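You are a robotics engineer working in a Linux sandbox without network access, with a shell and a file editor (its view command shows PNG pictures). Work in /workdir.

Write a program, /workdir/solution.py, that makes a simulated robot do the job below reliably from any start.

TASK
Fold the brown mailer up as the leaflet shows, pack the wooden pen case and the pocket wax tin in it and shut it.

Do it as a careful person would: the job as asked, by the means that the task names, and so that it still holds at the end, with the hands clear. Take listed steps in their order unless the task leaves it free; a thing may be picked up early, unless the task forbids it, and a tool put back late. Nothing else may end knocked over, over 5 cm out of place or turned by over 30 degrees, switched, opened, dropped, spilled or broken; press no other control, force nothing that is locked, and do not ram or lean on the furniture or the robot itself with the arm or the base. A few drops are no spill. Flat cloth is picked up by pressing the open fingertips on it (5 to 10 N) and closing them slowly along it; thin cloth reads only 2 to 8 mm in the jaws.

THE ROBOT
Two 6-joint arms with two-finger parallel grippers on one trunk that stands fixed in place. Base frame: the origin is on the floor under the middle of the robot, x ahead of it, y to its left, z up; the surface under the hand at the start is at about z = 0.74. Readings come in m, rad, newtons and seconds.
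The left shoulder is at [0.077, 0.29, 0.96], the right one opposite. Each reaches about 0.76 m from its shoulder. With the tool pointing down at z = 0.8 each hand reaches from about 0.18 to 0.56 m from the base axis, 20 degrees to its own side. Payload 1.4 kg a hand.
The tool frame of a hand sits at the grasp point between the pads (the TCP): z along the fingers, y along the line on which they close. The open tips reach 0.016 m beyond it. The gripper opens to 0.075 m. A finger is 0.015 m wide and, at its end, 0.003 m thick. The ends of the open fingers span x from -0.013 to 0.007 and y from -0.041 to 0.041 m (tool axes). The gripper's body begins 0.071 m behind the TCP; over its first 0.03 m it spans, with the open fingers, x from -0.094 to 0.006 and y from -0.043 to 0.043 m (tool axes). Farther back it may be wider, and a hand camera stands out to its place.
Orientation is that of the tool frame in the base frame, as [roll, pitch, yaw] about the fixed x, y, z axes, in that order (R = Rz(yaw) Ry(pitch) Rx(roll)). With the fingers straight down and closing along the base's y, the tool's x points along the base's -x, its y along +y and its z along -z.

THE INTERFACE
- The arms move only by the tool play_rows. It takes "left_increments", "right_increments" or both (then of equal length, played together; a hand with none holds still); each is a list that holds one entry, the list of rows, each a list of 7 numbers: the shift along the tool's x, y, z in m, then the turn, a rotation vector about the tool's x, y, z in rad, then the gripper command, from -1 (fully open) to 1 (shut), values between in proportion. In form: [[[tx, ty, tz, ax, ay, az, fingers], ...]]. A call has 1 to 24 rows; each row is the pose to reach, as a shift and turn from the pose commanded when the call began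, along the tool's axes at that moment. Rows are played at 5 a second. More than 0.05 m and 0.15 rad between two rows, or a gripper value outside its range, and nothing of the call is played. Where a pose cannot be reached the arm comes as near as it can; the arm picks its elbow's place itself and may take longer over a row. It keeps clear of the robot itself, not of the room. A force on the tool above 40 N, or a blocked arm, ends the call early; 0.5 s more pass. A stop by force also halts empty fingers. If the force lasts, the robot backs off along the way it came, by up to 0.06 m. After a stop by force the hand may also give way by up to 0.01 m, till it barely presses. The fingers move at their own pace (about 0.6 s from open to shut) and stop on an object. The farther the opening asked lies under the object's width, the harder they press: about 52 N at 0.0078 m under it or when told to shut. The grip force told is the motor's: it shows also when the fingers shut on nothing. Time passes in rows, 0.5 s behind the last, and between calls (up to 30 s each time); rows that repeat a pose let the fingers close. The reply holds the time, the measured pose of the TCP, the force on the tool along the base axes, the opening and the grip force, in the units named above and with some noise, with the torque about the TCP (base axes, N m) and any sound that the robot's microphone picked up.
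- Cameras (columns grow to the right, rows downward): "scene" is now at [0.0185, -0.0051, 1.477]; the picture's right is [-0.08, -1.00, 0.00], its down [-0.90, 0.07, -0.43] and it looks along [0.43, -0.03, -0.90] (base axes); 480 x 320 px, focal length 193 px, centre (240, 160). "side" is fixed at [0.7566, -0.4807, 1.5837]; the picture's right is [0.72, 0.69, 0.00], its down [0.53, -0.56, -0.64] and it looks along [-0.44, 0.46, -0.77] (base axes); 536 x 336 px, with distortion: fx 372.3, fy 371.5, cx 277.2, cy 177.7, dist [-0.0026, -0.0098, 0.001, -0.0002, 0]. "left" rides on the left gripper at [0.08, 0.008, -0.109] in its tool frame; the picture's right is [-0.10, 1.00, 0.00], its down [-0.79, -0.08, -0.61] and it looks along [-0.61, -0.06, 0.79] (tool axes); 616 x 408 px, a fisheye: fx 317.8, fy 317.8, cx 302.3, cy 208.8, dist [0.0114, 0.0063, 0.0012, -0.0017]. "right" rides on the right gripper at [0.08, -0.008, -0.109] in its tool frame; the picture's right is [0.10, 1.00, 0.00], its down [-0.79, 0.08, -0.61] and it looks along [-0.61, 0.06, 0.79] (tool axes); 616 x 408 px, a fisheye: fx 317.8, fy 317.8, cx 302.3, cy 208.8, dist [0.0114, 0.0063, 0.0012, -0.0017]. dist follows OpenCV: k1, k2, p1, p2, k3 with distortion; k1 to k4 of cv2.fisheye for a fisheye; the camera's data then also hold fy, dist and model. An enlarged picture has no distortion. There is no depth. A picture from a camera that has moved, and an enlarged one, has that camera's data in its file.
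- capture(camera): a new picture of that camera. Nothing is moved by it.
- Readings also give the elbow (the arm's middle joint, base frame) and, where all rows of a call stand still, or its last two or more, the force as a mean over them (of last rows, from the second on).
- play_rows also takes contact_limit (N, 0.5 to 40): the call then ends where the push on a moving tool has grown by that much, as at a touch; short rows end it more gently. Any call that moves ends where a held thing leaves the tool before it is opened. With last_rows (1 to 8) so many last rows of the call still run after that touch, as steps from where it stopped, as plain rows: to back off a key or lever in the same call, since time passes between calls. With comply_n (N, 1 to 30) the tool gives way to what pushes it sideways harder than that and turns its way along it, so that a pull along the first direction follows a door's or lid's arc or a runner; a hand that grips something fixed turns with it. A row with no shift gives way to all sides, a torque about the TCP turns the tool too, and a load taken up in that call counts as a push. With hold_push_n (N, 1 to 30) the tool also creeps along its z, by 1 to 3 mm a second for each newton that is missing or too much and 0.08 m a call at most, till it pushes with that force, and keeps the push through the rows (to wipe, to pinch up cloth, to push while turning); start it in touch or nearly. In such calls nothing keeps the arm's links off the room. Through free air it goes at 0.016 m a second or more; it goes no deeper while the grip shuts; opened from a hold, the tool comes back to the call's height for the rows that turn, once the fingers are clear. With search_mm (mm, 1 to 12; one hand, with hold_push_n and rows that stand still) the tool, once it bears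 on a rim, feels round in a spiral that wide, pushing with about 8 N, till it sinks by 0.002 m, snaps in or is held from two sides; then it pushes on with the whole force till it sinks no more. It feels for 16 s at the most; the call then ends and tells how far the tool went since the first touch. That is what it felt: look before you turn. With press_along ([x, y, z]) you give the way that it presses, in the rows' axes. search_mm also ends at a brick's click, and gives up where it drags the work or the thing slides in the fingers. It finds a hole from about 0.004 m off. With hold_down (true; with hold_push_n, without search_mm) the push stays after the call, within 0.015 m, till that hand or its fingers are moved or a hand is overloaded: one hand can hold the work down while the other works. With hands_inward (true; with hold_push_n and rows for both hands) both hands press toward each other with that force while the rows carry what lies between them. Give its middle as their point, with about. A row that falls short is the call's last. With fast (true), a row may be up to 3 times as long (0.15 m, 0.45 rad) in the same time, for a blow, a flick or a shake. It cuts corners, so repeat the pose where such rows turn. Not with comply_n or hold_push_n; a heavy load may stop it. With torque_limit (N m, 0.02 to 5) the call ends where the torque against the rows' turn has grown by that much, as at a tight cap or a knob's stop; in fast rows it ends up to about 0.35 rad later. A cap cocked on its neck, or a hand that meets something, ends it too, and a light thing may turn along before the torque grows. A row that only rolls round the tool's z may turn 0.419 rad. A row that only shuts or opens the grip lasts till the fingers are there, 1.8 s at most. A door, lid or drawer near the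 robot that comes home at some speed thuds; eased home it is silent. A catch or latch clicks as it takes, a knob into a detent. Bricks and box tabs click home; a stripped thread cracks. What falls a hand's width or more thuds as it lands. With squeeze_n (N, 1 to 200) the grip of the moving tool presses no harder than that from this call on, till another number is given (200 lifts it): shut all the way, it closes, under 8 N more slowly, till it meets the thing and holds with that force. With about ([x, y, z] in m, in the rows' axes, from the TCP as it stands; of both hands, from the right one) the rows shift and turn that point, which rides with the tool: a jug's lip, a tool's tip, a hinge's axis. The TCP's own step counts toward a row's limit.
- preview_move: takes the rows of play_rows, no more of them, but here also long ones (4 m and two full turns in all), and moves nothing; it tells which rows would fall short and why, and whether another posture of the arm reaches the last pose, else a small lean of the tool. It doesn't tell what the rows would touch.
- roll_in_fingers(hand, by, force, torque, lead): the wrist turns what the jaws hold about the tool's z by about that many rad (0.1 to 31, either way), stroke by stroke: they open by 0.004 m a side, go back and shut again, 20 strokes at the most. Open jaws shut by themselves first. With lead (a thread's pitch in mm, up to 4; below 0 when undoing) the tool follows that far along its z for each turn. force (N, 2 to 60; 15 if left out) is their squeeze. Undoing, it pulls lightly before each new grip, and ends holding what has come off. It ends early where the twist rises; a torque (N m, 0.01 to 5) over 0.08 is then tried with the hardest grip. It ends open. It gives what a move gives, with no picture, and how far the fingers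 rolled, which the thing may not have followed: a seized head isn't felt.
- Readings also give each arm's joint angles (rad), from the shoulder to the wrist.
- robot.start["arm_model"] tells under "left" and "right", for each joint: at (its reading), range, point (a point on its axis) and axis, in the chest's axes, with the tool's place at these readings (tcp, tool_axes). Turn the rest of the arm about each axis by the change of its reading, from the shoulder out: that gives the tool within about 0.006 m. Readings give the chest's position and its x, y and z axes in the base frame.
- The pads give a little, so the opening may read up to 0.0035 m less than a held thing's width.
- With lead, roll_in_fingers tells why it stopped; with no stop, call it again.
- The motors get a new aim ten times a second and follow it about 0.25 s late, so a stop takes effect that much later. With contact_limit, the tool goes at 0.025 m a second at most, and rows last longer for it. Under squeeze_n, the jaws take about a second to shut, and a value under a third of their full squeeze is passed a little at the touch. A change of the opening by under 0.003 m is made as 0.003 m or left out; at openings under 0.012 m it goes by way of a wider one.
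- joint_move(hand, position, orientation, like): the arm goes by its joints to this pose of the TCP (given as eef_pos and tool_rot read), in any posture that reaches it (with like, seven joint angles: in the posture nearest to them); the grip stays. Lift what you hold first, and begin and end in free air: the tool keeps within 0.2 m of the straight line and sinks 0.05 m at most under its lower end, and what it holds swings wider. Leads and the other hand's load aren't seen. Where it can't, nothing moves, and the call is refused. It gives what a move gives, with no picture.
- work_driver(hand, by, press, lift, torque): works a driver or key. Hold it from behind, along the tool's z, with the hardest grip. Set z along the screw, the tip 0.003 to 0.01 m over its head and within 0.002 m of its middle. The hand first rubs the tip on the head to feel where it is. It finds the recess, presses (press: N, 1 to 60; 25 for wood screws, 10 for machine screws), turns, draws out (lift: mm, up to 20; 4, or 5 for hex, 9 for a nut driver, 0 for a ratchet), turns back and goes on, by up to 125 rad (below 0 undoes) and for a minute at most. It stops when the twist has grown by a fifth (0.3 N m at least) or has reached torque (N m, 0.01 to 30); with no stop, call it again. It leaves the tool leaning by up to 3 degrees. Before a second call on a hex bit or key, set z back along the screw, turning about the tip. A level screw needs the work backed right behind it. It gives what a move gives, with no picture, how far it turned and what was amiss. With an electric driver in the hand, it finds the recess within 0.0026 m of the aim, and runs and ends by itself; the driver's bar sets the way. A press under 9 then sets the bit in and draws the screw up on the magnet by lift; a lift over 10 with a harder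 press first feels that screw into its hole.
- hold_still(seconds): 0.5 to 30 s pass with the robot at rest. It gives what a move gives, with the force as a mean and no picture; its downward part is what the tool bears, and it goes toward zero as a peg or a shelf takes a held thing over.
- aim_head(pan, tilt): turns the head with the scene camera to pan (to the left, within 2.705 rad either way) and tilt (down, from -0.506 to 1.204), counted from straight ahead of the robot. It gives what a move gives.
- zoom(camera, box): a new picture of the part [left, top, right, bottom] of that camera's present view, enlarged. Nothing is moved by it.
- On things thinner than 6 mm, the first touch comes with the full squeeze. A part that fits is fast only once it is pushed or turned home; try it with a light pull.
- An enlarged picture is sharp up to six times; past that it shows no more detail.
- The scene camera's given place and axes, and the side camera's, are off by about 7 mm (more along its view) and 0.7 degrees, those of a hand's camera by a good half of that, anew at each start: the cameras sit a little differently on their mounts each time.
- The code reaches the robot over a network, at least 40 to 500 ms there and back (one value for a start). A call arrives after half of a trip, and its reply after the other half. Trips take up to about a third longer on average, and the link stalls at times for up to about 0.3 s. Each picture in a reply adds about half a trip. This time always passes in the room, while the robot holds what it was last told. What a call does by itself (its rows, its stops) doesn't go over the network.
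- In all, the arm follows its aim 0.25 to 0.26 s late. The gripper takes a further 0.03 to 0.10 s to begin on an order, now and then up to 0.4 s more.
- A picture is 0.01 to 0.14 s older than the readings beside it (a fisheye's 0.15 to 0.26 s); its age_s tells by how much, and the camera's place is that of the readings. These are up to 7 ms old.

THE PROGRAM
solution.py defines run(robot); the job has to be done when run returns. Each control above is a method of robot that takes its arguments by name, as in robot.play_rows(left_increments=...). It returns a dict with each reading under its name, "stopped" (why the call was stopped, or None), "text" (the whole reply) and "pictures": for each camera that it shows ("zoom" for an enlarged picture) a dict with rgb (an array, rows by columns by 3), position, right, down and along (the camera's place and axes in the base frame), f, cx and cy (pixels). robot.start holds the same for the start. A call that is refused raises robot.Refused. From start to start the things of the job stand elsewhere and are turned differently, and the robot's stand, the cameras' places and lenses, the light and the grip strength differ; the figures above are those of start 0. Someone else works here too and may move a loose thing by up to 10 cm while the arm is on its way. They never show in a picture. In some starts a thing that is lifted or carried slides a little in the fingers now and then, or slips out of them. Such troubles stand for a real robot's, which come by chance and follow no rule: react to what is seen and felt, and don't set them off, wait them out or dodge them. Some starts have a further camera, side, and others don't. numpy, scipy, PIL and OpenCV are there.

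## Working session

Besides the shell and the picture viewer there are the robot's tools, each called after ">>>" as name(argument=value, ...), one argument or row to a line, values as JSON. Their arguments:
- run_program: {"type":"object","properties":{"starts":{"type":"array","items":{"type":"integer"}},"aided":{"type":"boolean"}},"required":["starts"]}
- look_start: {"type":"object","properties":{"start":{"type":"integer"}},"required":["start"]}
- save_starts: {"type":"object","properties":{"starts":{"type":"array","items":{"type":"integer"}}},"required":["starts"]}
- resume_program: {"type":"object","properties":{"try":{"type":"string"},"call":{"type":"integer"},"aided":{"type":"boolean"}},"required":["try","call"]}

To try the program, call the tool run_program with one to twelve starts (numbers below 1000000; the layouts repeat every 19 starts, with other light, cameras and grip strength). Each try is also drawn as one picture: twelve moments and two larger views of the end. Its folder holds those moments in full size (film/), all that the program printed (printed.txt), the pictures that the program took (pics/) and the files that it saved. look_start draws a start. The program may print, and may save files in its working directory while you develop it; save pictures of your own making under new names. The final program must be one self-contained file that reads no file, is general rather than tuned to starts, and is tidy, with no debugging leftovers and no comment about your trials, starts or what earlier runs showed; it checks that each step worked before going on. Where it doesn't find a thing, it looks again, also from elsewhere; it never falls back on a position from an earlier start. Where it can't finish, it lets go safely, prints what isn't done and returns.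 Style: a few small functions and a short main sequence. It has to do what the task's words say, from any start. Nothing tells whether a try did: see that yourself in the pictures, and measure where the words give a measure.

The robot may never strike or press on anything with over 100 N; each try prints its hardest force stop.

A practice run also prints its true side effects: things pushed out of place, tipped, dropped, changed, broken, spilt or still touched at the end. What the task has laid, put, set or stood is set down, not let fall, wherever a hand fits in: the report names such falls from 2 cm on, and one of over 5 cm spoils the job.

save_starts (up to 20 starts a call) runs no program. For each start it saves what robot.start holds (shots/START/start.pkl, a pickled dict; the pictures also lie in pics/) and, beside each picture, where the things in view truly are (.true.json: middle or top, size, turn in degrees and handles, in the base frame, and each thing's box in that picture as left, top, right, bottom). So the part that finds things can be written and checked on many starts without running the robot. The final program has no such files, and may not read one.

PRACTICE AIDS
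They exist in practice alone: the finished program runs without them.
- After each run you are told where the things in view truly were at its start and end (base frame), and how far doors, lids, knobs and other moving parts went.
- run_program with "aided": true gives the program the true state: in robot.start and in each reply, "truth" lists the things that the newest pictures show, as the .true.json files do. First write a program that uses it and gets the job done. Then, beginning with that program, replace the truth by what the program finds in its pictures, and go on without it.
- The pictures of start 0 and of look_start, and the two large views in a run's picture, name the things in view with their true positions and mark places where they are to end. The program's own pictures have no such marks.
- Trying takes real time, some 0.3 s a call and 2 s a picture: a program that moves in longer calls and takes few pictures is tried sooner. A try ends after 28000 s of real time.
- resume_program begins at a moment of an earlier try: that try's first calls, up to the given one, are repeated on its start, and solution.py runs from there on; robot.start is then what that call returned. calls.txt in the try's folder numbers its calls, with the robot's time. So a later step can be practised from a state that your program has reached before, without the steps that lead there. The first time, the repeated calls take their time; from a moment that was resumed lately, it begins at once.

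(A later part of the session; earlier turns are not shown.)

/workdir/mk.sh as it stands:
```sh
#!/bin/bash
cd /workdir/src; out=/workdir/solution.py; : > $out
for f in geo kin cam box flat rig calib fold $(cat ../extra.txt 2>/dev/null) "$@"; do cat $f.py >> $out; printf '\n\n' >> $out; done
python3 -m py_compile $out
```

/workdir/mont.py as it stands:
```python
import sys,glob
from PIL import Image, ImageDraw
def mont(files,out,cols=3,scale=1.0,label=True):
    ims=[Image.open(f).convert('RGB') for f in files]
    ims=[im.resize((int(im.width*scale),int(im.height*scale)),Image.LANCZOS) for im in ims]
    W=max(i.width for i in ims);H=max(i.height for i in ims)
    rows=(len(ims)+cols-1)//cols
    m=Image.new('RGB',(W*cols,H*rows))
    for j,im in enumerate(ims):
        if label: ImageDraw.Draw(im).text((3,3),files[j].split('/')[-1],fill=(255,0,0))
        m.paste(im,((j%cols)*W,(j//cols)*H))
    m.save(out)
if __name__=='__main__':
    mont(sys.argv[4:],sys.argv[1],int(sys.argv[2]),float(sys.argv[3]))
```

View /workdir/my/a.png

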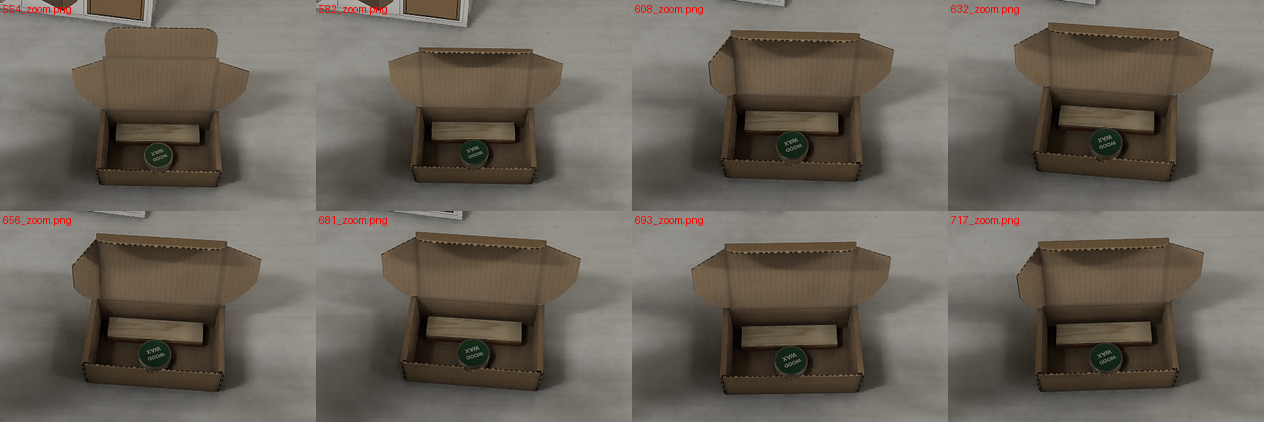

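>>> run_program(
  starts=[67,68,69,70,71,72,74,75,77],
  aided=false,
)

```text
start 67: the program ran to its end; ended at 1537 s after 714 calls; force stops 0; side effects: none; picture: runs/103_start67/film.png
truly, at the start (base frame, m): brown mailer middle [0.33, -0.075, 0.741], turned -65.0 degrees; wooden pen case middle [0.548, -0.292, 0.749], turned 152.0 degrees; brown mailer inside top [0.334, -0.073, 0.743], turned -65.0 degrees; pocket wax tin middle [0.385, 0.184, 0.749], turned 154.0 degrees; brown mailer right front ear middle [0.304, -0.223, 0.741], turned to -0.0 degrees (shut 90.0, open 0.0); brown mailer right inner wall middle [0.415, -0.254, 0.741], turned to 0.0 degrees (shut 90.0, open 0.0); brown mailer right wall top middle [0.401, -0.224, 0.741], turned to 0.0 degrees (shut 90.0, open 0.0); brown mailer left inner wall middle [0.245, 0.105, 0.741], turned to 0.0 degrees (shut 90.0, open 0.0); brown mailer right outer wall middle [0.386, -0.194, 0.741], turned to -0.0 degrees (shut 90.0, open 0.0); brown mailer left wall top middle [0.259, 0.075, 0.741], turned to 0.0 degrees (shut 90.0, open 0.0); brown mailer left lid wing middle [0.44, 0.102, 0.741], turned to 0.0 degrees (shut 90.0, open 0.0); brown mailer left back ear middle [0.356, 0.073, 0.741], turned to 0.0 degrees (shut 90.0, open 0.0); brown mailer front wall middle [0.251, -0.112, 0.741], turned to 0.0 degrees (shut 90.0, open 0.0)
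truly, at the end (base frame, m): brown mailer middle [0.405, 0.008, 0.741], turned -102.0 degrees; wooden pen case middle [0.439, 0.003, 0.752], turned -101.0 degrees; brown mailer inside top [0.409, 0.007, 0.743], turned -102.0 degrees; pocket wax tin middle [0.393, 0.011, 0.752], turned 125.0 degrees; brown mailer right wall top middle [0.384, -0.088, 0.803], turned to 87.9 degrees (shut 90.0, open 0.0); brown mailer right outer wall middle [0.384, -0.091, 0.772], turned to 89.5 degrees (shut 90.0, open 0.0); brown mailer right front ear middle [0.353, -0.081, 0.771], turned to 89.5 degrees (shut 90.0, open 0.0); brown mailer right inner wall middle [0.385, -0.084, 0.773], turned to 91.4 degrees (shut 90.0, open 0.0); brown mailer right back ear middle [0.415, -0.094, 0.77], turned to 89.5 degrees (shut 90.0, open 0.0); brown mailer left front ear middle [0.395, 0.11, 0.771], turned to 89.5 degrees (shut 90.0, open 0.0); brown mailer right lid wing middle [0.388, -0.078, 0.778], turned to 95.7 degrees (shut 90.0, open 0.0); brown mailer left wall top middle [0.426, 0.103, 0.803], turned to 90.1 degrees (shut 90.0, open 0.0); brown mailer left outer wall middle [0.427, 0.106, 0.772], turned to 89.5 degrees (shut 90.0, open 0.0); brown mailer left inner wall middle [0.426, 0.099, 0.773], turned to 89.3 degrees (shut 90.0, open 0.0); brown mailer left lid wing middle [0.425, 0.093, 0.778], turned to 95.8 degrees (shut 90.0, open 0.0); brown mailer left back ear middle [0.457, 0.096, 0.77], turned to 89.5 degrees (shut 90.0, open 0.0)
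truly, parts that move: brown mailer right front ear turns from 90 (shut) to 0 (open) degrees: -0 at the start, -28.6 to 153.9 on the way, 89.5 at the end; brown mailer right inner wall turns from 90 (shut) to 0 (open) degrees: 0 at the start, 0 to 109.7 on the way, 91.4 at the end; brown mailer right wall top turns from 90 (shut) to 0 (open) degrees: 0 at the start, 0 to 99.6 on the way, 87.9 at the end; brown mailer left inner wall turns from 90 (shut) to 0 (open) degrees: 0 at the start, -0.4 to 110.1 on the way, 89.3 at the end; brown mailer right outer wall turns from 90 (shut) to 0 (open) degrees: -0 at the start, -0 to 90.4 on the way, 89.5 at the end; brown mailer left wall top turns from 90 (shut) to 0 (open) degrees: 0 at the start, -0.2 to 97.4 on the way, 90.1 at the end; brown mailer left lid wing turns from 90 (shut) to 0 (open) degrees: 0 at the start, -0.1 to 172 on the way, 95.8 at the end; brown mailer left back ear turns from 90 (shut) to 0 (open) degrees: 0 at the start, -27.9 to 149.7 on the way, 89.5 at the end

start 68: the program ran to its end; ended at 1324 s after 702 calls; force stops 1, the hardest at 40 N; side effects: none; picture: runs/103_start68/film.png
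truly, at the start (base frame, m): brown mailer middle [0.319, -0.072, 0.741], turned -118.0 degrees; wooden pen case middle [0.482, -0.352, 0.749], turned 95.0 degrees; brown mailer inside top [0.322, -0.074, 0.743], turned -118.0 degrees; pocket wax tin middle [0.524, 0.225, 0.749], turned -117.0 degrees; brown mailer left front ear middle [0.299, 0.077, 0.741], turned to -0.0 degrees (shut 90.0, open 0.0); brown mailer left outer wall middle [0.38, 0.044, 0.741], turned to -0.0 degrees (shut 90.0, open 0.0); brown mailer left wall top middle [0.395, 0.074, 0.741], turned to 0.0 degrees (shut 90.0, open 0.0); brown mailer left inner wall middle [0.411, 0.104, 0.741], turned to 0.0 degrees (shut 90.0, open 0.0); brown mailer front wall middle [0.241, -0.031, 0.741], turned to 0.0 degrees (shut 90.0, open 0.0); brown mailer left back ear middle [0.452, -0.003, 0.741], turned to 0.0 degrees (shut 90.0, open 0.0); brown mailer back wall middle [0.397, -0.113, 0.741], turned to -0.0 degrees (shut 90.0, open 0.0); brown mailer left lid wing middle [0.526, -0.054, 0.741], turned to 0.0 degrees (shut 90.0, open 0.0); brown mailer right front ear middle [0.185, -0.141, 0.741], turned to -0.0 degrees (shut 90.0, open 0.0); brown mailer right outer wall middle [0.258, -0.189, 0.741], turned to -0.0 degrees (shut 90.0, open 0.0); brown mailer lid middle [0.473, -0.153, 0.741], turned to -0.0 degrees (shut 90.0, open 0.0); brown mailer right back ear middle [0.338, -0.221, 0.741], turned to 0.0 degrees (shut 90.0, open 0.0)
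truly, at the end (base frame, m): brown mailer middle [0.392, 0.008, 0.741], turned -94.0 degrees; wooden pen case middle [0.429, 0.008, 0.752], turned -94.0 degrees; brown mailer inside top [0.396, 0.007, 0.743], turned -94.0 degrees; pocket wax tin middle [0.381, 0.01, 0.752], turned 163.0 degrees; brown mailer right wall top middle [0.385, -0.09, 0.802], turned to 92.4 degrees (shut 90.0, open 0.0); brown mailer left wall top middle [0.399, 0.105, 0.802], turned to 92.4 degrees (shut 90.0, open 0.0); brown mailer right outer wall middle [0.385, -0.093, 0.772], turned to 89.6 degrees (shut 90.0, open 0.0); brown mailer left front ear middle [0.367, 0.107, 0.771], turned to 89.5 degrees (shut 90.0, open 0.0); brown mailer right inner wall middle [0.385, -0.086, 0.772], turned to 86.9 degrees (shut 90.0, open 0.0); brown mailer left outer wall middle [0.4, 0.109, 0.772], turned to 89.6 degrees (shut 90.0, open 0.0); brown mailer right lid wing middle [0.387, -0.077, 0.778], turned to 100.4 degrees (shut 90.0, open 0.0); brown mailer right back ear middle [0.417, -0.092, 0.77], turned to 89.5 degrees (shut 90.0, open 0.0); brown mailer left inner wall middle [0.399, 0.101, 0.772], turned to 87.0 degrees (shut 90.0, open 0.0); brown mailer left lid wing middle [0.399, 0.095, 0.778], turned to 95.3 degrees (shut 90.0, open 0.0); brown mailer left back ear middle [0.431, 0.103, 0.77], turned to 89.5 degrees (shut 90.0, open 0.0)
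truly, parts that move: brown mailer left front ear turns from 90 (shut) to 0 (open) degrees: -0 at the start, -27.6 to 146.3 on the way, 89.5 at the end; brown mailer left outer wall turns from 90 (shut) to 0 (open) degrees: -0 at the start, -0 to 90.4 on the way, 89.6 at the end; brown mailer left wall top turns from 90 (shut) to 0 (open) degrees: 0 at the start, -0.1 to 94.8 on the way, 92.4 at the end; brown mailer left inner wall turns from 90 (shut) to 0 (open) degrees: 0 at the start, 0 to 110 on the way, 87 at the end; brown mailer front wall turns from 90 (shut) to 0 (open) degrees: 0 at the start, 0 to 146.7 on the way, 89.4 at the end; brown mailer left back ear turns from 90 (shut) to 0 (open) degrees: 0 at the start, -23.6 to 149.9 on the way, 89.5 at the end; brown mailer back wall turns from 90 (shut) to 0 (open) degrees: -0 at the start, -0 to 145.1 on the way, 90.9 at the end; brown mailer left lid wing turns from 90 (shut) to 0 (open) degrees: 0 at the start, -8.1 to 172 on the way, 95.3 at the end
Broke off lifting the front: stopped in row 12 (left hand): the force on the tool passed its limit

start 69: the program ran to its end; ended at 1343 s after 711 calls; force stops 0; side effects: none; picture: runs/103_start69/film.png
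truly, at the start (base frame, m): brown mailer middle [0.409, -0.02, 0.741], turned -69.0 degrees; wooden pen case middle [0.356, -0.307, 0.749], turned -23.0 degrees; brown mailer inside top [0.413, -0.019, 0.743], turned -69.0 degrees; pocket wax tin middle [0.475, 0.335, 0.749], turned 130.0 degrees; brown mailer right front ear middle [0.371, -0.166, 0.741], turned to -0.0 degrees (shut 90.0, open 0.0); brown mailer left wall top middle [0.351, 0.135, 0.741], turned to 0.0 degrees (shut 90.0, open 0.0); brown mailer left inner wall middle [0.339, 0.166, 0.741], turned to 0.0 degrees (shut 90.0, open 0.0); brown mailer left outer wall middle [0.362, 0.103, 0.741], turned to -0.0 degrees (shut 90.0, open 0.0); brown mailer left front ear middle [0.284, 0.064, 0.741], turned to -0.0 degrees (shut 90.0, open 0.0); brown mailer right outer wall middle [0.455, -0.143, 0.741], turned to -0.0 degrees (shut 90.0, open 0.0); brown mailer right wall top middle [0.467, -0.175, 0.741], turned to 0.0 degrees (shut 90.0, open 0.0); brown mailer front wall middle [0.327, -0.051, 0.741], turned to 0.0 degrees (shut 90.0, open 0.0); brown mailer right inner wall middle [0.479, -0.206, 0.741], turned to 0.0 degrees (shut 90.0, open 0.0); brown mailer left back ear middle [0.447, 0.126, 0.741], turned to 0.0 degrees (shut 90.0, open 0.0); brown mailer right back ear middle [0.533, -0.104, 0.741], turned to 0.0 degrees (shut 90.0, open 0.0); brown mailer back wall middle [0.491, 0.011, 0.741], turned to -0.0 degrees (shut 90.0, open 0.0)
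truly, at the end (base frame, m): brown mailer middle [0.381, -0.002, 0.741], turned -92.0 degrees; wooden pen case middle [0.415, 0.0, 0.752], turned 89.0 degrees; brown mailer inside top [0.385, -0.002, 0.743], turned -92.0 degrees; pocket wax tin middle [0.369, 0.0, 0.752], turned 38.0 degrees; brown mailer right wall top middle [0.378, -0.1, 0.803], turned to 87.2 degrees (shut 90.0, open 0.0); brown mailer right front ear middle [0.346, -0.099, 0.771], turned to 89.5 degrees (shut 90.0, open 0.0); brown mailer right outer wall middle [0.378, -0.103, 0.772], turned to 89.6 degrees (shut 90.0, open 0.0); brown mailer left wall top middle [0.384, 0.095, 0.803], turned to 87.8 degrees (shut 90.0, open 0.0); brown mailer left front ear middle [0.352, 0.096, 0.771], turned to 89.5 degrees (shut 90.0, open 0.0); brown mailer right inner wall middle [0.378, -0.096, 0.773], turned to 92.1 degrees (shut 90.0, open 0.0); brown mailer right lid wing middle [0.38, -0.088, 0.778], turned to 100.8 degrees (shut 90.0, open 0.0); brown mailer left outer wall middle [0.384, 0.099, 0.772], turned to 89.5 degrees (shut 90.0, open 0.0); brown mailer right back ear middle [0.41, -0.101, 0.77], turned to 89.5 degrees (shut 90.0, open 0.0); brown mailer left inner wall middle [0.384, 0.092, 0.773], turned to 91.5 degrees (shut 90.0, open 0.0); brown mailer left lid wing middle [0.385, 0.085, 0.778], turned to 95.2 degrees (shut 90.0, open 0.0); brown mailer left back ear middle [0.416, 0.094, 0.77], turned to 89.5 degrees (shut 90.0, open 0.0)
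truly, parts that move: brown mailer right front ear turns from 90 (shut) to 0 (open) degrees: -0 at the start, -27.8 to 152.6 on the way, 89.5 at the end; brown mailer left wall top turns from 90 (shut) to 0 (open) degrees: 0 at the start, -0.4 to 98 on the way, 87.8 at the end; brown mailer left inner wall turns from 90 (shut) to 0 (open) degrees: 0 at the start, -0.3 to 110 on the way, 91.5 at the end; brown mailer left outer wall turns from 90 (shut) to 0 (open) degrees: -0 at the start, -0.1 to 90.4 on the way, 89.5 at the end; brown mailer left front ear turns from 90 (shut) to 0 (open) degrees: -0 at the start, -27.8 to 148.5 on the way, 89.5 at the end; brown mailer right outer wall turns from 90 (shut) to 0 (open) degrees: -0 at the start, -0 to 90.4 on the way, 89.6 at the end; brown mailer right wall top turns from 90 (shut) to 0 (open) degrees: 0 at the start, 0 to 99.4 on the way, 87.2 at the end; brown mailer front wall turns from 90 (shut) to 0 (open) degrees: 0 at the start, 0 to 146.8 on the way, 89.4 at the end

start 70: the program ran to its end; ended at 1484 s after 737 calls; force stops 1, the hardest at 53 N; side effects: none; picture: runs/103_start70/film.png
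truly, at the start (base frame, m): brown mailer middle [0.351, -0.037, 0.741], turned -113.0 degrees; wooden pen case middle [0.497, -0.336, 0.749], turned -144.0 degrees; brown mailer inside top [0.355, -0.039, 0.743], turned -113.0 degrees; pocket wax tin middle [0.355, 0.334, 0.749], turned 133.0 degrees; brown mailer left front ear middle [0.321, 0.11, 0.741], turned to -0.0 degrees (shut 90.0, open 0.0); brown mailer left outer wall middle [0.404, 0.083, 0.741], turned to -0.0 degrees (shut 90.0, open 0.0); brown mailer left wall top middle [0.417, 0.115, 0.741], turned to 0.0 degrees (shut 90.0, open 0.0); brown mailer left inner wall middle [0.431, 0.145, 0.741], turned to 0.0 degrees (shut 90.0, open 0.0); brown mailer front wall middle [0.271, -0.002, 0.741], turned to 0.0 degrees (shut 90.0, open 0.0); brown mailer left back ear middle [0.48, 0.041, 0.741], turned to 0.0 degrees (shut 90.0, open 0.0); brown mailer back wall middle [0.432, -0.072, 0.741], turned to -0.0 degrees (shut 90.0, open 0.0); brown mailer right front ear middle [0.223, -0.115, 0.741], turned to -0.0 degrees (shut 90.0, open 0.0); brown mailer right inner wall middle [0.272, -0.219, 0.741], turned to 0.0 degrees (shut 90.0, open 0.0); brown mailer left lid wing middle [0.557, -0.004, 0.741], turned to 0.0 degrees (shut 90.0, open 0.0); brown mailer right outer wall middle [0.299, -0.158, 0.741], turned to -0.0 degrees (shut 90.0, open 0.0); brown mailer right wall top middle [0.286, -0.189, 0.741], turned to 0.0 degrees (shut 90.0, open 0.0)
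truly, at the end (base frame, m): brown mailer middle [0.401, 0.002, 0.741], turned -95.0 degrees; wooden pen case middle [0.436, 0.0, 0.752], turned -95.0 degrees; brown mailer inside top [0.405, 0.002, 0.743], turned -95.0 degrees; pocket wax tin middle [0.386, 0.003, 0.752], turned -55.0 degrees; brown mailer right wall top middle [0.392, -0.095, 0.802], turned to 92.2 degrees (shut 90.0, open 0.0); brown mailer left wall top middle [0.409, 0.099, 0.803], turned to 87.3 degrees (shut 90.0, open 0.0); brown mailer left front ear middle [0.377, 0.102, 0.771], turned to 89.5 degrees (shut 90.0, open 0.0); brown mailer right front ear middle [0.36, -0.093, 0.771], turned to 89.5 degrees (shut 90.0, open 0.0); brown mailer right outer wall middle [0.392, -0.099, 0.772], turned to 89.6 degrees (shut 90.0, open 0.0); brown mailer left outer wall middle [0.409, 0.103, 0.772], turned to 89.6 degrees (shut 90.0, open 0.0); brown mailer right inner wall middle [0.393, -0.092, 0.772], turned to 87.1 degrees (shut 90.0, open 0.0); brown mailer left inner wall middle [0.408, 0.096, 0.773], turned to 92.0 degrees (shut 90.0, open 0.0); brown mailer right lid wing middle [0.394, -0.083, 0.778], turned to 101.3 degrees (shut 90.0, open 0.0); brown mailer left lid wing middle [0.409, 0.089, 0.778], turned to 96.3 degrees (shut 90.0, open 0.0); brown mailer left back ear middle [0.44, 0.097, 0.77], turned to 89.5 degrees (shut 90.0, open 0.0)
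truly, parts that move: brown mailer left front ear turns from 90 (shut) to 0 (open) degrees: -0 at the start, -26 to 148.2 on the way, 89.5 at the end; brown mailer left outer wall turns from 90 (shut) to 0 (open) degrees: -0 at the start, -0 to 90.4 on the way, 89.6 at the end; brown mailer left wall top turns from 90 (shut) to 0 (open) degrees: 0 at the start, 0 to 93.8 on the way, 87.3 at the end; brown mailer left inner wall turns from 90 (shut) to 0 (open) degrees: 0 at the start, 0 to 109.5 on the way, 92 at the end; brown mailer front wall turns from 90 (shut) to 0 (open) degrees: 0 at the start, 0 to 145.8 on the way, 89.4 at the end; brown mailer left back ear turns from 90 (shut) to 0 (open) degrees: 0 at the start, -21.4 to 149 on the way, 89.5 at the end; brown mailer back wall turns from 90 (shut) to 0 (open) degrees: -0 at the start, -0.1 to 144.1 on the way, 90.9 at the end; brown mailer right front ear turns from 90 (shut) to 0 (open) degrees: -0 at the start, -26 to 153.8 on the way, 89.5 at the end
Broke off lifting the front: stopped in row 12 (left hand): the force on the tool passed its limit

start 71: the program ran to its end; ended at 1483 s after 658 calls; force stops 0; side effects: none; picture: runs/103_start71/film.png
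truly, at the start (base frame, m): brown mailer middle [0.415, 0.169, 0.741], turned -99.0 degrees; wooden pen case middle [0.546, -0.199, 0.749], turned 156.0 degrees; brown mailer inside top [0.419, 0.168, 0.743], turned -99.0 degrees; pocket wax tin middle [0.476, 0.464, 0.749], turned 130.0 degrees; brown mailer left front ear middle [0.349, 0.304, 0.741], turned to -0.0 degrees (shut 90.0, open 0.0); brown mailer left inner wall middle [0.447, 0.365, 0.741], turned to 0.0 degrees (shut 90.0, open 0.0); brown mailer left wall top middle [0.441, 0.332, 0.741], turned to 0.0 degrees (shut 90.0, open 0.0); brown mailer left outer wall middle [0.436, 0.298, 0.741], turned to -0.0 degrees (shut 90.0, open 0.0); brown mailer right inner wall middle [0.383, -0.028, 0.741], turned to 0.0 degrees (shut 90.0, open 0.0)
truly, at the end (base frame, m): brown mailer middle [0.401, 0.009, 0.741], turned -88.0 degrees; wooden pen case middle [0.433, 0.012, 0.752], turned -88.0 degrees; brown mailer inside top [0.405, 0.009, 0.743], turned -88.0 degrees; pocket wax tin middle [0.389, 0.009, 0.752], turned 115.0 degrees; brown mailer left lid wing middle [0.454, 0.114, 0.862], turned to 55.8 degrees (shut 90.0, open 0.0); brown mailer left wall top middle [0.397, 0.107, 0.802], turned to 92.6 degrees (shut 90.0, open 0.0); brown mailer left front ear middle [0.365, 0.106, 0.771], turned to 89.5 degrees (shut 90.0, open 0.0); brown mailer left outer wall middle [0.397, 0.11, 0.772], turned to 89.6 degrees (shut 90.0, open 0.0); brown mailer right wall top middle [0.405, -0.088, 0.803], turned to 90.4 degrees (shut 90.0, open 0.0); brown mailer right front ear middle [0.372, -0.089, 0.771], turned to 89.5 degrees (shut 90.0, open 0.0); brown mailer left inner wall middle [0.398, 0.103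, 0.772], turned to 86.7 degrees (shut 90.0, open 0.0); brown mailer right lid wing middle [0.48, -0.1, 0.856], turned to -0.0 degrees (shut 90.0, open 0.0); brown mailer right outer wall middle [0.405, -0.092, 0.772], turned to 89.5 degrees (shut 90.0, open 0.0); brown mailer left back ear middle [0.429, 0.108, 0.77], turned to 89.5 degrees (shut 90.0, open 0.0); brown mailer right inner wall middle [0.405, -0.084, 0.772], turned to 88.9 degrees (shut 90.0, open 0.0); brown mailer right back ear middle [0.436, -0.087, 0.77], turned to 89.5 degrees (shut 90.0, open 0.0)
truly, parts that move: brown mailer left front ear turns from 90 (shut) to 0 (open) degrees: -0 at the start, -33.8 to 151.3 on the way, 89.5 at the end; brown mailer left inner wall turns from 90 (shut) to 0 (open) degrees: 0 at the start, 0 to 109.5 on the way, 86.7 at the end; brown mailer left wall top turns from 90 (shut) to 0 (open) degrees: 0 at the start, 0 to 97.7 on the way, 92.6 at the end; brown mailer left outer wall turns from 90 (shut) to 0 (open) degrees: -0 at the start, -0.1 to 90.4 on the way, 89.6 at the end; brown mailer right inner wall turns from 90 (shut) to 0 (open) degrees: 0 at the start, -0.2 to 107.9 on the way, 88.9 at the end; brown mailer front wall turns from 90 (shut) to 0 (open) degrees: 0 at the start, 0 to 148 on the way, 89.1 at the end; brown mailer left back ear turns from 90 (shut) to 0 (open) degrees: 0 at the start, -25.8 to 149 on the way, 89.5 at the end; brown mailer back wall turns from 90 (shut) to 0 (open) degrees: -0 at the start, -0 to 145.6 on the way, 90.6 at the end
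Gave up at: the left wing. Not done: the lid.

start 72: the program ran to its end; ended at 1369 s after 697 calls; force stops 0; side effects: none; picture: runs/103_start72/film.png
truly, at the start (base frame, m): brown mailer middle [0.35, 0.056, 0.741], turned -104.0 degrees; wooden pen case middle [0.527, -0.205, 0.749], turned 79.0 degrees; brown mailer inside top [0.353, 0.055, 0.743], turned -104.0 degrees; pocket wax tin middle [0.469, 0.436, 0.749], turned -19.0 degrees; brown mailer right outer wall middle [0.319, -0.072, 0.741], turned to -0.0 degrees (shut 90.0, open 0.0); brown mailer right wall top middle [0.311, -0.105, 0.741], turned to 0.0 degrees (shut 90.0, open 0.0); brown mailer right inner wall middle [0.303, -0.137, 0.741], turned to 0.0 degrees (shut 90.0, open 0.0); brown mailer right back ear middle [0.405, -0.084, 0.741], turned to 0.0 degrees (shut 90.0, open 0.0); brown mailer right front ear middle [0.236, -0.043, 0.741], turned to -0.0 degrees (shut 90.0, open 0.0); brown mailer left front ear middle [0.294, 0.196, 0.741], turned to -0.0 degrees (shut 90.0, open 0.0); brown mailer left wall top middle [0.388, 0.217, 0.741], turned to 0.0 degrees (shut 90.0, open 0.0); brown mailer left outer wall middle [0.38, 0.184, 0.741], turned to -0.0 degrees (shut 90.0, open 0.0); brown mailer left inner wall middle [0.396, 0.249, 0.741], turned to 0.0 degrees (shut 90.0, open 0.0); brown mailer back wall middle [0.435, 0.035, 0.741], turned to -0.0 degrees (shut 90.0, open 0.0); brown mailer front wall middle [0.264, 0.076, 0.741], turned to 0.0 degrees (shut 90.0, open 0.0); brown mailer right lid wing middle [0.493, -0.094, 0.741], turned to 0.0 degrees (shut 90.0, open 0.0)
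truly, at the end (base frame, m): brown mailer middle [0.411, -0.008, 0.741], turned -92.0 degrees; wooden pen case middle [0.447, -0.005, 0.752], turned 89.0 degrees; brown mailer inside top [0.415, -0.008, 0.743], turned -92.0 degrees; pocket wax tin middle [0.395, -0.002, 0.752], turned -51.0 degrees; brown mailer left wall top middle [0.415, 0.09, 0.803], turned to 88.4 degrees (shut 90.0, open 0.0); brown mailer right wall top middle [0.408, -0.105, 0.802], turned to 92.2 degrees (shut 90.0, open 0.0); brown mailer left front ear middle [0.383, 0.091, 0.771], turned to 89.5 degrees (shut 90.0, open 0.0); brown mailer left outer wall middle [0.415, 0.093, 0.772], turned to 89.5 degrees (shut 90.0, open 0.0); brown mailer right outer wall middle [0.408, -0.109, 0.772], turned to 89.6 degrees (shut 90.0, open 0.0); brown mailer left inner wall middle [0.415, 0.086, 0.773], turned to 91.0 degrees (shut 90.0, open 0.0); brown mailer right inner wall middle [0.408, -0.101, 0.772], turned to 87.1 degrees (shut 90.0, open 0.0); brown mailer left lid wing middle [0.415, 0.08, 0.778], turned to 95.8 degrees (shut 90.0, open 0.0); brown mailer right lid wing middle [0.409, -0.095, 0.778], turned to 95.8 degrees (shut 90.0, open 0.0); brown mailer left back ear middle [0.446, 0.089, 0.77], turned to 89.5 degrees (shut 90.0, open 0.0); brown mailer right back ear middle [0.44, -0.106, 0.77], turned to 89.5 degrees (shut 90.0, open 0.0)
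truly, parts that move: brown mailer right outer wall turns from 90 (shut) to 0 (open) degrees: -0 at the start, -0 to 90.4 on the way, 89.6 at the end; brown mailer right wall top turns from 90 (shut) to 0 (open) degrees: 0 at the start, 0 to 98.7 on the way, 92.2 at the end; brown mailer right inner wall turns from 90 (shut) to 0 (open) degrees: 0 at the start, 0 to 110.7 on the way, 87.1 at the end; brown mailer right back ear turns from 90 (shut) to 0 (open) degrees: 0 at the start, -24.5 to 151.8 on the way, 89.5 at the end; brown mailer right front ear turns from 90 (shut) to 0 (open) degrees: -0 at the start, -26.5 to 145.9 on the way, 89.5 at the end; brown mailer left front ear turns from 90 (shut) to 0 (open) degrees: -0 at the start, -26.5 to 151.3 on the way, 89.5 at the end; brown mailer left wall top turns from 90 (shut) to 0 (open) degrees: 0 at the start, 0 to 95.5 on the way, 88.4 at the end; brown mailer left outer wall turns from 90 (shut) to 0 (open) degrees: -0 at the start, -0 to 90.4 on the way, 89.5 at the end
Broke off setting the pen case aside: the pen case is no longer where it was
Broke off setting the pen case aside: the pen case is no longer where it was

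start 74: the program ran to its end; ended at 1239 s after 662 calls; force stops 0; side effects: none; picture: runs/103_start74/film.png
truly, at the start (base frame, m): brown mailer middle [0.389, 0.115, 0.741], turned -136.0 degrees; wooden pen case middle [0.376, -0.15, 0.749], turned 111.0 degrees; brown mailer inside top [0.391, 0.113, 0.743], turned -136.0 degrees; pocket wax tin middle [0.313, 0.411, 0.749], turned 109.0 degrees; brown mailer right wall top middle [0.27, 0.0, 0.741], turned to 0.0 degrees (shut 90.0, open 0.0); brown mailer right inner wall middle [0.246, -0.023, 0.741], turned to 0.0 degrees (shut 90.0, open 0.0); brown mailer right outer wall middle [0.294, 0.024, 0.741], turned to -0.0 degrees (shut 90.0, open 0.0); brown mailer right back ear middle [0.36, -0.032, 0.741], turned to 0.0 degrees (shut 90.0, open 0.0); brown mailer right front ear middle [0.24, 0.092, 0.741], turned to -0.0 degrees (shut 90.0, open 0.0); brown mailer front wall middle [0.328, 0.179, 0.741], turned to 0.0 degrees (shut 90.0, open 0.0); brown mailer right lid wing middle [0.43, -0.088, 0.741], turned to 0.0 degrees (shut 90.0, open 0.0); brown mailer left front ear middle [0.417, 0.263, 0.741], turned to -0.0 degrees (shut 90.0, open 0.0); brown mailer back wall middle [0.45, 0.052, 0.741], turned to -0.0 degrees (shut 90.0, open 0.0); brown mailer left outer wall middle [0.483, 0.207, 0.741], turned to -0.0 degrees (shut 90.0, open 0.0); brown mailer left wall top middle [0.507, 0.23, 0.741], turned to 0.0 degrees (shut 90.0, open 0.0); brown mailer lid middle [0.51, -0.01, 0.741], turned to -0.0 degrees (shut 90.0, open 0.0)
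truly, at the end (base frame, m): brown mailer middle [0.4, 0.007, 0.741], turned -88.0 degrees; wooden pen case middle [0.437, 0.009, 0.752], turned 92.0 degrees; brown mailer inside top [0.404, 0.007, 0.743], turned -88.0 degrees; pocket wax tin middle [0.387, 0.009, 0.752], turned -74.0 degrees; brown mailer right wall top middle [0.403, -0.091, 0.802], turned to 92.4 degrees (shut 90.0, open 0.0); brown mailer right front ear middle [0.371, -0.092, 0.771], turned to 89.5 degrees (shut 90.0, open 0.0); brown mailer left wall top middle [0.396, 0.104, 0.803], turned to 87.8 degrees (shut 90.0, open 0.0); brown mailer right outer wall middle [0.404, -0.094, 0.772], turned to 89.6 degrees (shut 90.0, open 0.0); brown mailer left front ear middle [0.364, 0.103, 0.771], turned to 89.5 degrees (shut 90.0, open 0.0); brown mailer right inner wall middle [0.403, -0.087, 0.772], turned to 86.9 degrees (shut 90.0, open 0.0); brown mailer left outer wall middle [0.396, 0.108, 0.772], turned to 89.6 degrees (shut 90.0, open 0.0); brown mailer right lid wing middle [0.403, -0.081, 0.78], turned to 95.9 degrees (shut 90.0, open 0.0); brown mailer left inner wall middle [0.397, 0.1, 0.773], turned to 91.6 degrees (shut 90.0, open 0.0); brown mailer right back ear middle [0.435, -0.09, 0.77], turned to 89.5 degrees (shut 90.0, open 0.0); brown mailer left lid wing middle [0.397, 0.089, 0.781], turned to 106.9 degrees (shut 90.0, open 0.0); brown mailer left back ear middle [0.428, 0.105, 0.77], turned to 89.5 degrees (shut 90.0, open 0.0)
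truly, parts that move: brown mailer right wall top turns from 90 (shut) to 0 (open) degrees: 0 at the start, 0 to 98.8 on the way, 92.4 at the end; brown mailer right inner wall turns from 90 (shut) to 0 (open) degrees: 0 at the start, -0.1 to 110.1 on the way, 86.9 at the end; brown mailer right outer wall turns from 90 (shut) to 0 (open) degrees: -0 at the start, -0 to 90.4 on the way, 89.6 at the end; brown mailer right back ear turns from 90 (shut) to 0 (open) degrees: 0 at the start, -22.1 to 153.5 on the way, 89.5 at the end; brown mailer right front ear turns from 90 (shut) to 0 (open) degrees: -0 at the start, -35.5 to 149.9 on the way, 89.5 at the end; brown mailer front wall turns from 90 (shut) to 0 (open) degrees: 0 at the start, 0 to 148.7 on the way, 89.2 at the end; brown mailer right lid wing turns from 90 (shut) to 0 (open) degrees: 0 at the start, 0 to 172 on the way, 95.9 at the end; brown mailer left front ear turns from 90 (shut) to 0 (open) degrees: -0 at the start, -35.5 to 150.5 on the way, 89.5 at the end

start 75: the program ran to its end; ended at 1346 s after 677 calls; force stops 0; side effects: none; picture: runs/103_start75/film.png
truly, at the start (base frame, m): brown mailer middle [0.333, 0.007, 0.741], turned -122.0 degrees; wooden pen case middle [0.516, -0.309, 0.749], turned 93.0 degrees; brown mailer inside top [0.336, 0.005, 0.743], turned -122.0 degrees; pocket wax tin middle [0.429, 0.295, 0.749], turned -140.0 degrees; brown mailer left front ear middle [0.323, 0.157, 0.741], turned to -0.0 degrees (shut 90.0, open 0.0); brown mailer front wall middle [0.258, 0.053, 0.741], turned to 0.0 degrees (shut 90.0, open 0.0); brown mailer left outer wall middle [0.402, 0.119, 0.741], turned to -0.0 degrees (shut 90.0, open 0.0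); brown mailer left wall top middle [0.419, 0.148, 0.741], turned to 0.0 degrees (shut 90.0, open 0.0); brown mailer left inner wall middle [0.437, 0.176, 0.741], turned to 0.0 degrees (shut 90.0, open 0.0); brown mailer left back ear middle [0.471, 0.066, 0.741], turned to 0.0 degrees (shut 90.0, open 0.0); brown mailer back wall middle [0.408, -0.039, 0.741], turned to -0.0 degrees (shut 90.0, open 0.0); brown mailer right front ear middle [0.195, -0.052, 0.741], turned to -0.0 degrees (shut 90.0, open 0.0); brown mailer right outer wall middle [0.264, -0.105, 0.741], turned to -0.0 degrees (shut 90.0, open 0.0); brown mailer left lid wing middle [0.541, 0.011, 0.741], turned to 0.0 degrees (shut 90.0, open 0.0); brown mailer right wall top middle [0.246, -0.134, 0.741], turned to 0.0 degrees (shut 90.0, open 0.0); brown mailer right back ear middle [0.342, -0.143, 0.741], turned to 0.0 degrees (shut 90.0, open 0.0)
truly, at the end (base frame, m): brown mailer middle [0.402, 0.013, 0.741], turned -89.0 degrees; wooden pen case middle [0.432, 0.015, 0.752], turned -85.0 degrees; brown mailer inside top [0.406, 0.013, 0.743], turned -89.0 degrees; pocket wax tin middle [0.389, 0.012, 0.752], turned 175.0 degrees; brown mailer left wall top middle [0.4, 0.111, 0.802], turned to 92.2 degrees (shut 90.0, open 0.0); brown mailer left front ear middle [0.368, 0.11, 0.771], turned to 89.5 degrees (shut 90.0, open 0.0); brown mailer left outer wall middle [0.4, 0.114, 0.772], turned to 89.6 degrees (shut 90.0, open 0.0); brown mailer right wall top middle [0.404, -0.085, 0.802], turned to 92.5 degrees (shut 90.0, open 0.0); brown mailer right front ear middle [0.371, -0.085, 0.771], turned to 89.5 degrees (shut 90.0, open 0.0); brown mailer left inner wall middle [0.4, 0.107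, 0.772], turned to 87.1 degrees (shut 90.0, open 0.0); brown mailer left lid wing middle [0.401, 0.1, 0.778], turned to 96.0 degrees (shut 90.0, open 0.0); brown mailer right outer wall middle [0.404, -0.088, 0.772], turned to 89.6 degrees (shut 90.0, open 0.0); brown mailer left back ear middle [0.432, 0.111, 0.77], turned to 89.5 degrees (shut 90.0, open 0.0); brown mailer right inner wall middle [0.404, -0.081, 0.772], turned to 86.9 degrees (shut 90.0, open 0.0); brown mailer right lid wing middle [0.404, -0.074, 0.778], turned to 95.8 degrees (shut 90.0, open 0.0); brown mailer right back ear middle [0.435, -0.084, 0.77], turned to 89.5 degrees (shut 90.0, open 0.0)
truly, parts that move: brown mailer left front ear turns from 90 (shut) to 0 (open) degrees: -0 at the start, -26.6 to 150.8 on the way, 89.5 at the end; brown mailer front wall turns from 90 (shut) to 0 (open) degrees: 0 at the start, 0 to 146.3 on the way, 89.3 at the end; brown mailer left outer wall turns from 90 (shut) to 0 (open) degrees: -0 at the start, -0 to 90.4 on the way, 89.6 at the end; brown mailer left wall top turns from 90 (shut) to 0 (open) degrees: 0 at the start, 0 to 95.1 on the way, 92.2 at the end; brown mailer left inner wall turns from 90 (shut) to 0 (open) degrees: 0 at the start, 0 to 110.4 on the way, 87.1 at the end; brown mailer left back ear turns from 90 (shut) to 0 (open) degrees: 0 at the start, -22.4 to 149.2 on the way, 89.5 at the end; brown mailer back wall turns from 90 (shut) to 0 (open) degrees: -0 at the start, -0.2 to 144.5 on the way, 91.1 at the end; brown mailer right front ear turns from 90 (shut) to 0 (open) degrees: -0 at the start, -26.6 to 152.5 on the way, 89.5 at the end

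start 77: the program ran to its end; ended at 1337 s after 669 calls; force stops 0; side effects: none; picture: runs/103_start77/film.png
truly, at the start (base frame, m): brown mailer middle [0.46, -0.001, 0.741], turned -90.0 degrees; wooden pen case middle [0.541, -0.45, 0.749], turned -139.0 degrees; brown mailer inside top [0.464, -0.001, 0.743], turned -90.0 degrees; pocket wax tin middle [0.59, 0.239, 0.749], turned 50.0 degrees; brown mailer left inner wall middle [0.46, 0.197, 0.741], turned to 0.0 degrees (shut 90.0, open 0.0); brown mailer left wall top middle [0.46, 0.164, 0.741], turned to 0.0 degrees (shut 90.0, open 0.0); brown mailer right inner wall middle [0.46, -0.2, 0.741], turned to 0.0 degrees (shut 90.0, open 0.0); brown mailer left front ear middle [0.373, 0.121, 0.741], turned to -0.0 degrees (shut 90.0, open 0.0); brown mailer left outer wall middle [0.46, 0.13, 0.741], turned to -0.0 degrees (shut 90.0, open 0.0); brown mailer right front ear middle [0.374, -0.125, 0.741], turned to -0.0 degrees (shut 90.0, open 0.0); brown mailer right wall top middle [0.46, -0.167, 0.741], turned to 0.0 degrees (shut 90.0, open 0.0)
truly, at the end (base frame, m): brown mailer middle [0.394, 0.017, 0.741], turned -92.0 degrees; wooden pen case middle [0.432, 0.018, 0.752], turned -92.0 degrees; brown mailer inside top [0.398, 0.016, 0.743], turned -92.0 degrees; pocket wax tin middle [0.385, 0.02, 0.752], turned -44.0 degrees; brown mailer left wall top middle [0.398, 0.114, 0.802], turned to 92.5 degrees (shut 90.0, open 0.0); brown mailer left front ear middle [0.366, 0.115, 0.771], turned to 89.5 degrees (shut 90.0, open 0.0); brown mailer left outer wall middle [0.398, 0.118, 0.772], turned to 89.6 degrees (shut 90.0, open 0.0); brown mailer right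 wall top middle [0.39, -0.081, 0.803], turned to 87.1 degrees (shut 90.0, open 0.0); brown mailer left inner wall middle [0.398, 0.11, 0.772], turned to 86.8 degrees (shut 90.0, open 0.0); brown mailer right front ear middle [0.358, -0.08, 0.771], turned to 89.5 degrees (shut 90.0, open 0.0); brown mailer left lid wing middle [0.398, 0.104, 0.778], turned to 96.0 degrees (shut 90.0, open 0.0); brown mailer right outer wall middle [0.39, -0.084, 0.772], turned to 89.6 degrees (shut 90.0, open 0.0); brown mailer left back ear middle [0.43, 0.113, 0.77], turned to 89.5 degrees (shut 90.0, open 0.0); brown mailer right inner wall middle [0.39, -0.077, 0.773], turned to 92.3 degrees (shut 90.0, open 0.0); brown mailer right lid wing middle [0.391, -0.071, 0.778], turned to 95.8 degrees (shut 90.0, open 0.0); brown mailer right back ear middle [0.422, -0.082, 0.77], turned to 89.5 degrees (shut 90.0, open 0.0)
truly, parts that move: brown mailer left inner wall turns from 90 (shut) to 0 (open) degrees: 0 at the start, 0 to 110.2 on the way, 86.8 at the end; brown mailer left wall top turns from 90 (shut) to 0 (open) degrees: 0 at the start, 0 to 98.1 on the way, 92.5 at the end; brown mailer right inner wall turns from 90 (shut) to 0 (open) degrees: 0 at the start, -0.1 to 110.3 on the way, 92.3 at the end; brown mailer left front ear turns from 90 (shut) to 0 (open) degrees: -0 at the start, -28.5 to 149.3 on the way, 89.5 at the end; brown mailer left outer wall turns from 90 (shut) to 0 (open) degrees: -0 at the start, -0 to 90.4 on the way, 89.6 at the end; brown mailer right front ear turns from 90 (shut) to 0 (open) degrees: -0 at the start, -28.5 to 146.1 on the way, 89.5 at the end; brown mailer right wall top turns from 90 (shut) to 0 (open) degrees: 0 at the start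, -0.1 to 99.6 on the way, 87.1 at the end; brown mailer right outer wall turns from 90 (shut) to 0 (open) degrees: -0 at the start, -1.5 to 90.4 on the way, 89.6 at the end
```

```bash
cd /workdir && d=runs/103_start71; python3 mont.py my/a.png 4 0.66 $(ls $d/pics/*zoom.png | sort -V | tail -8); cat src/lid.py | sed -n 1,95p
```

```text
# ---------------------------------------------------------------- the lid

def sideways(arm, lean):
    """A hand's orientation in the flat blank's axes for pinching a flap of the lid: the fingers point toward the
    back wall and lean in from the hand's own end."""
    return rot('z', -arm.u * lean) @ np.array([[arm.u, 0, 0], [0, 0, -1], [0, arm.u, 0]])


def crease_tuck(rig, arm):
    """Pinches the tuck from above and folds it toward the lid."""
    def grip(lid, tuck):
        M = folded('tuck', {**rig.angles, 'lid': lid, 'tuck': tuck})
        return rig.box @ M @ pose([57 * arm.u, 262, 1.5], sideways(arm, 30))

    lid = rig.angles['lid']
    path = [grip(np.interp(a, [40, 85, 122], [max(lid, -22), -26, -50]), a) for a in np.linspace(40, 122, 16)]
    start = pose(grip(lid, rig.angles['tuck'])[:3, 3], path[0][:3, :3])
    clamp(rig, rig.other(arm))
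    rig.go(arm, raised(drawn_back(start, 55), 15), drawn_back(start, 55), width=65)
    rig.settle(arm, 3)
    rig.go(arm, start, pace=15)
    rig.grip(arm, 0, 25); show(rig, arm, 'pinched')
    rig.play({arm: path})
    rig.settle(arm, 3); show(rig, arm, 'folded')
    rig.call('hold_still', seconds=6)
    rig.play({arm: path[:4:-1]}); show(rig, arm, 'back')
    rig.grip(arm, 60)
    rig.go(arm, drawn_back(arm.aim, 60), raised(drawn_back(arm.aim, 80), 20), pace=20)
    rig.angles.update(lid=-20, tuck=65)
    park(rig, arm)
    unclamp(rig, rig.other(arm))


def bend_wing(rig, arm):
    """Pinches a wing from the side and turns it forward."""
    name = arm.name + ' wing'

    def grip(lid, a):
        M = folded(name, {**rig.angles, 'lid': lid, name: a})
        return rig.box @ M @ pose([120 * arm.u, 176, 1.5], sideways(arm, 66))

    path = [grip(np.interp(a, [20, 60], [-6, -15]), a) for a in np.linspace(max(rig.angles[name], 10), 100, 14)]
    start = pose(grip(rig.angles['lid'], rig.angles[name])[:3, 3], path[0][:3, :3])
    rig.go(arm, raised(drawn_back(start, 60), 40), drawn_back(start, 50), width=60)
    rig.settle(arm, 3)
    rig.go(arm, start, pace=15)
    rig.grip(arm, 0, 35); show(rig, arm, 'pinched')
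    rig.play({arm: path}); show(rig, arm, 'turned')
    rig.call('hold_still', seconds=4)
    rig.play({arm: path[:6:-1]})
    rig.grip(arm, 40); show(rig, arm, 'open')
    rig.go(arm, drawn_back(arm.aim, 55), pace=20)
    rig.angles.update({'lid': -16, name: 55})


def pinch_wing(rig, arm):
    """One fingertip pushes a bent wing round; the other goes behind the lid, and they pinch the fold flat."""
    name = arm.name + ' wing'
    R = folded('lid', {'back': 90, 'lid': max(rig.angles['lid'], -8)})[:3, :3] @ sideways(arm, 76)

    def row(a, newtons=0, off=0):
        p = apply(folded(name, {**rig.angles, name: a}), [128 * arm.u, 168, -1 - off])
        width = 39 * np.sin(np.radians(max(a, 90))) + np.interp(a, [110, 165], [22, 6])
        return rig.at(p, R, pad(R, width, [0, -1, 0])), rig.box[:3, 0] * -arm.u * newtons, width

    start = row(rig.angles[name] - 5, 0, 10)[0]
    rig.go(arm, drawn_back(start, 45), start, width=62, squeeze_n=20)
    rig.settle(arm, 2); show(rig, arm, 'before')
    sweep = np.linspace(rig.angles[name], 165, 20)
    rig.play({arm: [row(a, np.interp(a, [50, 100, 140, 165], [0, 2.5, 2, 0])) for a in sweep]}); show(rig, arm, 'swept')
    rig.grip(arm, 0, 20); show(rig, arm, 'pinched')
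    rig.call('hold_still', seconds=1)
    rig.play({arm: [row(a) for a in np.linspace(160, 75, 11)]}); show(rig, arm, 'out')
    rig.go(arm, drawn_back(arm.aim, 60))
    rig.angles[name] = 97


def crease_wing(rig, arm):
    clamp(rig, rig.other(arm), 'front')
    (bend_wing if rig.angles[arm.name + ' wing'] < 42 else pinch_wing)(rig, arm)
    rig.go(arm, raised(arm.aim, 30))
    unclamp(rig, rig.other(arm))


def shut_lid(rig, arm):
    """One fingertip folds the tuck down and the other goes behind the lid. The jaws ride on that ridge, keeping the
    tuck bent, till it has entered the box; then the hind fingertip presses the lid home."""
    def spot(name, y, lid, tuck=114):
        return apply(folded(name, {**rig.angles, 'lid': lid, 'tuck': tuck}), [25 * arm.u, y, -0.5])

    def row(p, way, ahead, width, forward, down):
        R = rot('x', ahead) @ held(rig, arm, 20, 0, 90)
        return rig.at(p, R, pad(R, width, [0, way, 0]) + lowest(R)), rig.box[:3, :3] @ [0, -forward, -down], width

    def onto(u):
```

View /workdir/my/a.png

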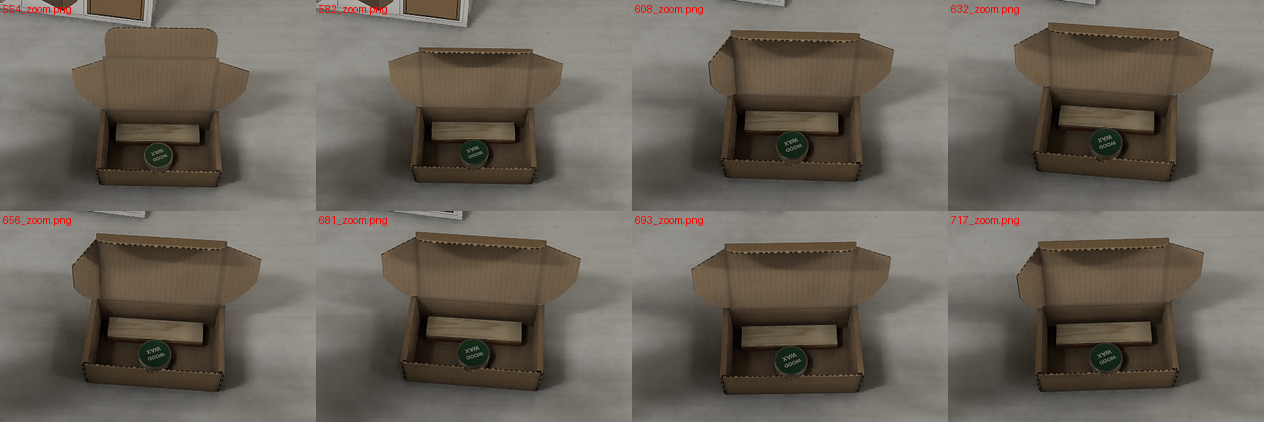

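```bash
cd /workdir && ./mk.sh dbg go && echo built
```

```text
built
```

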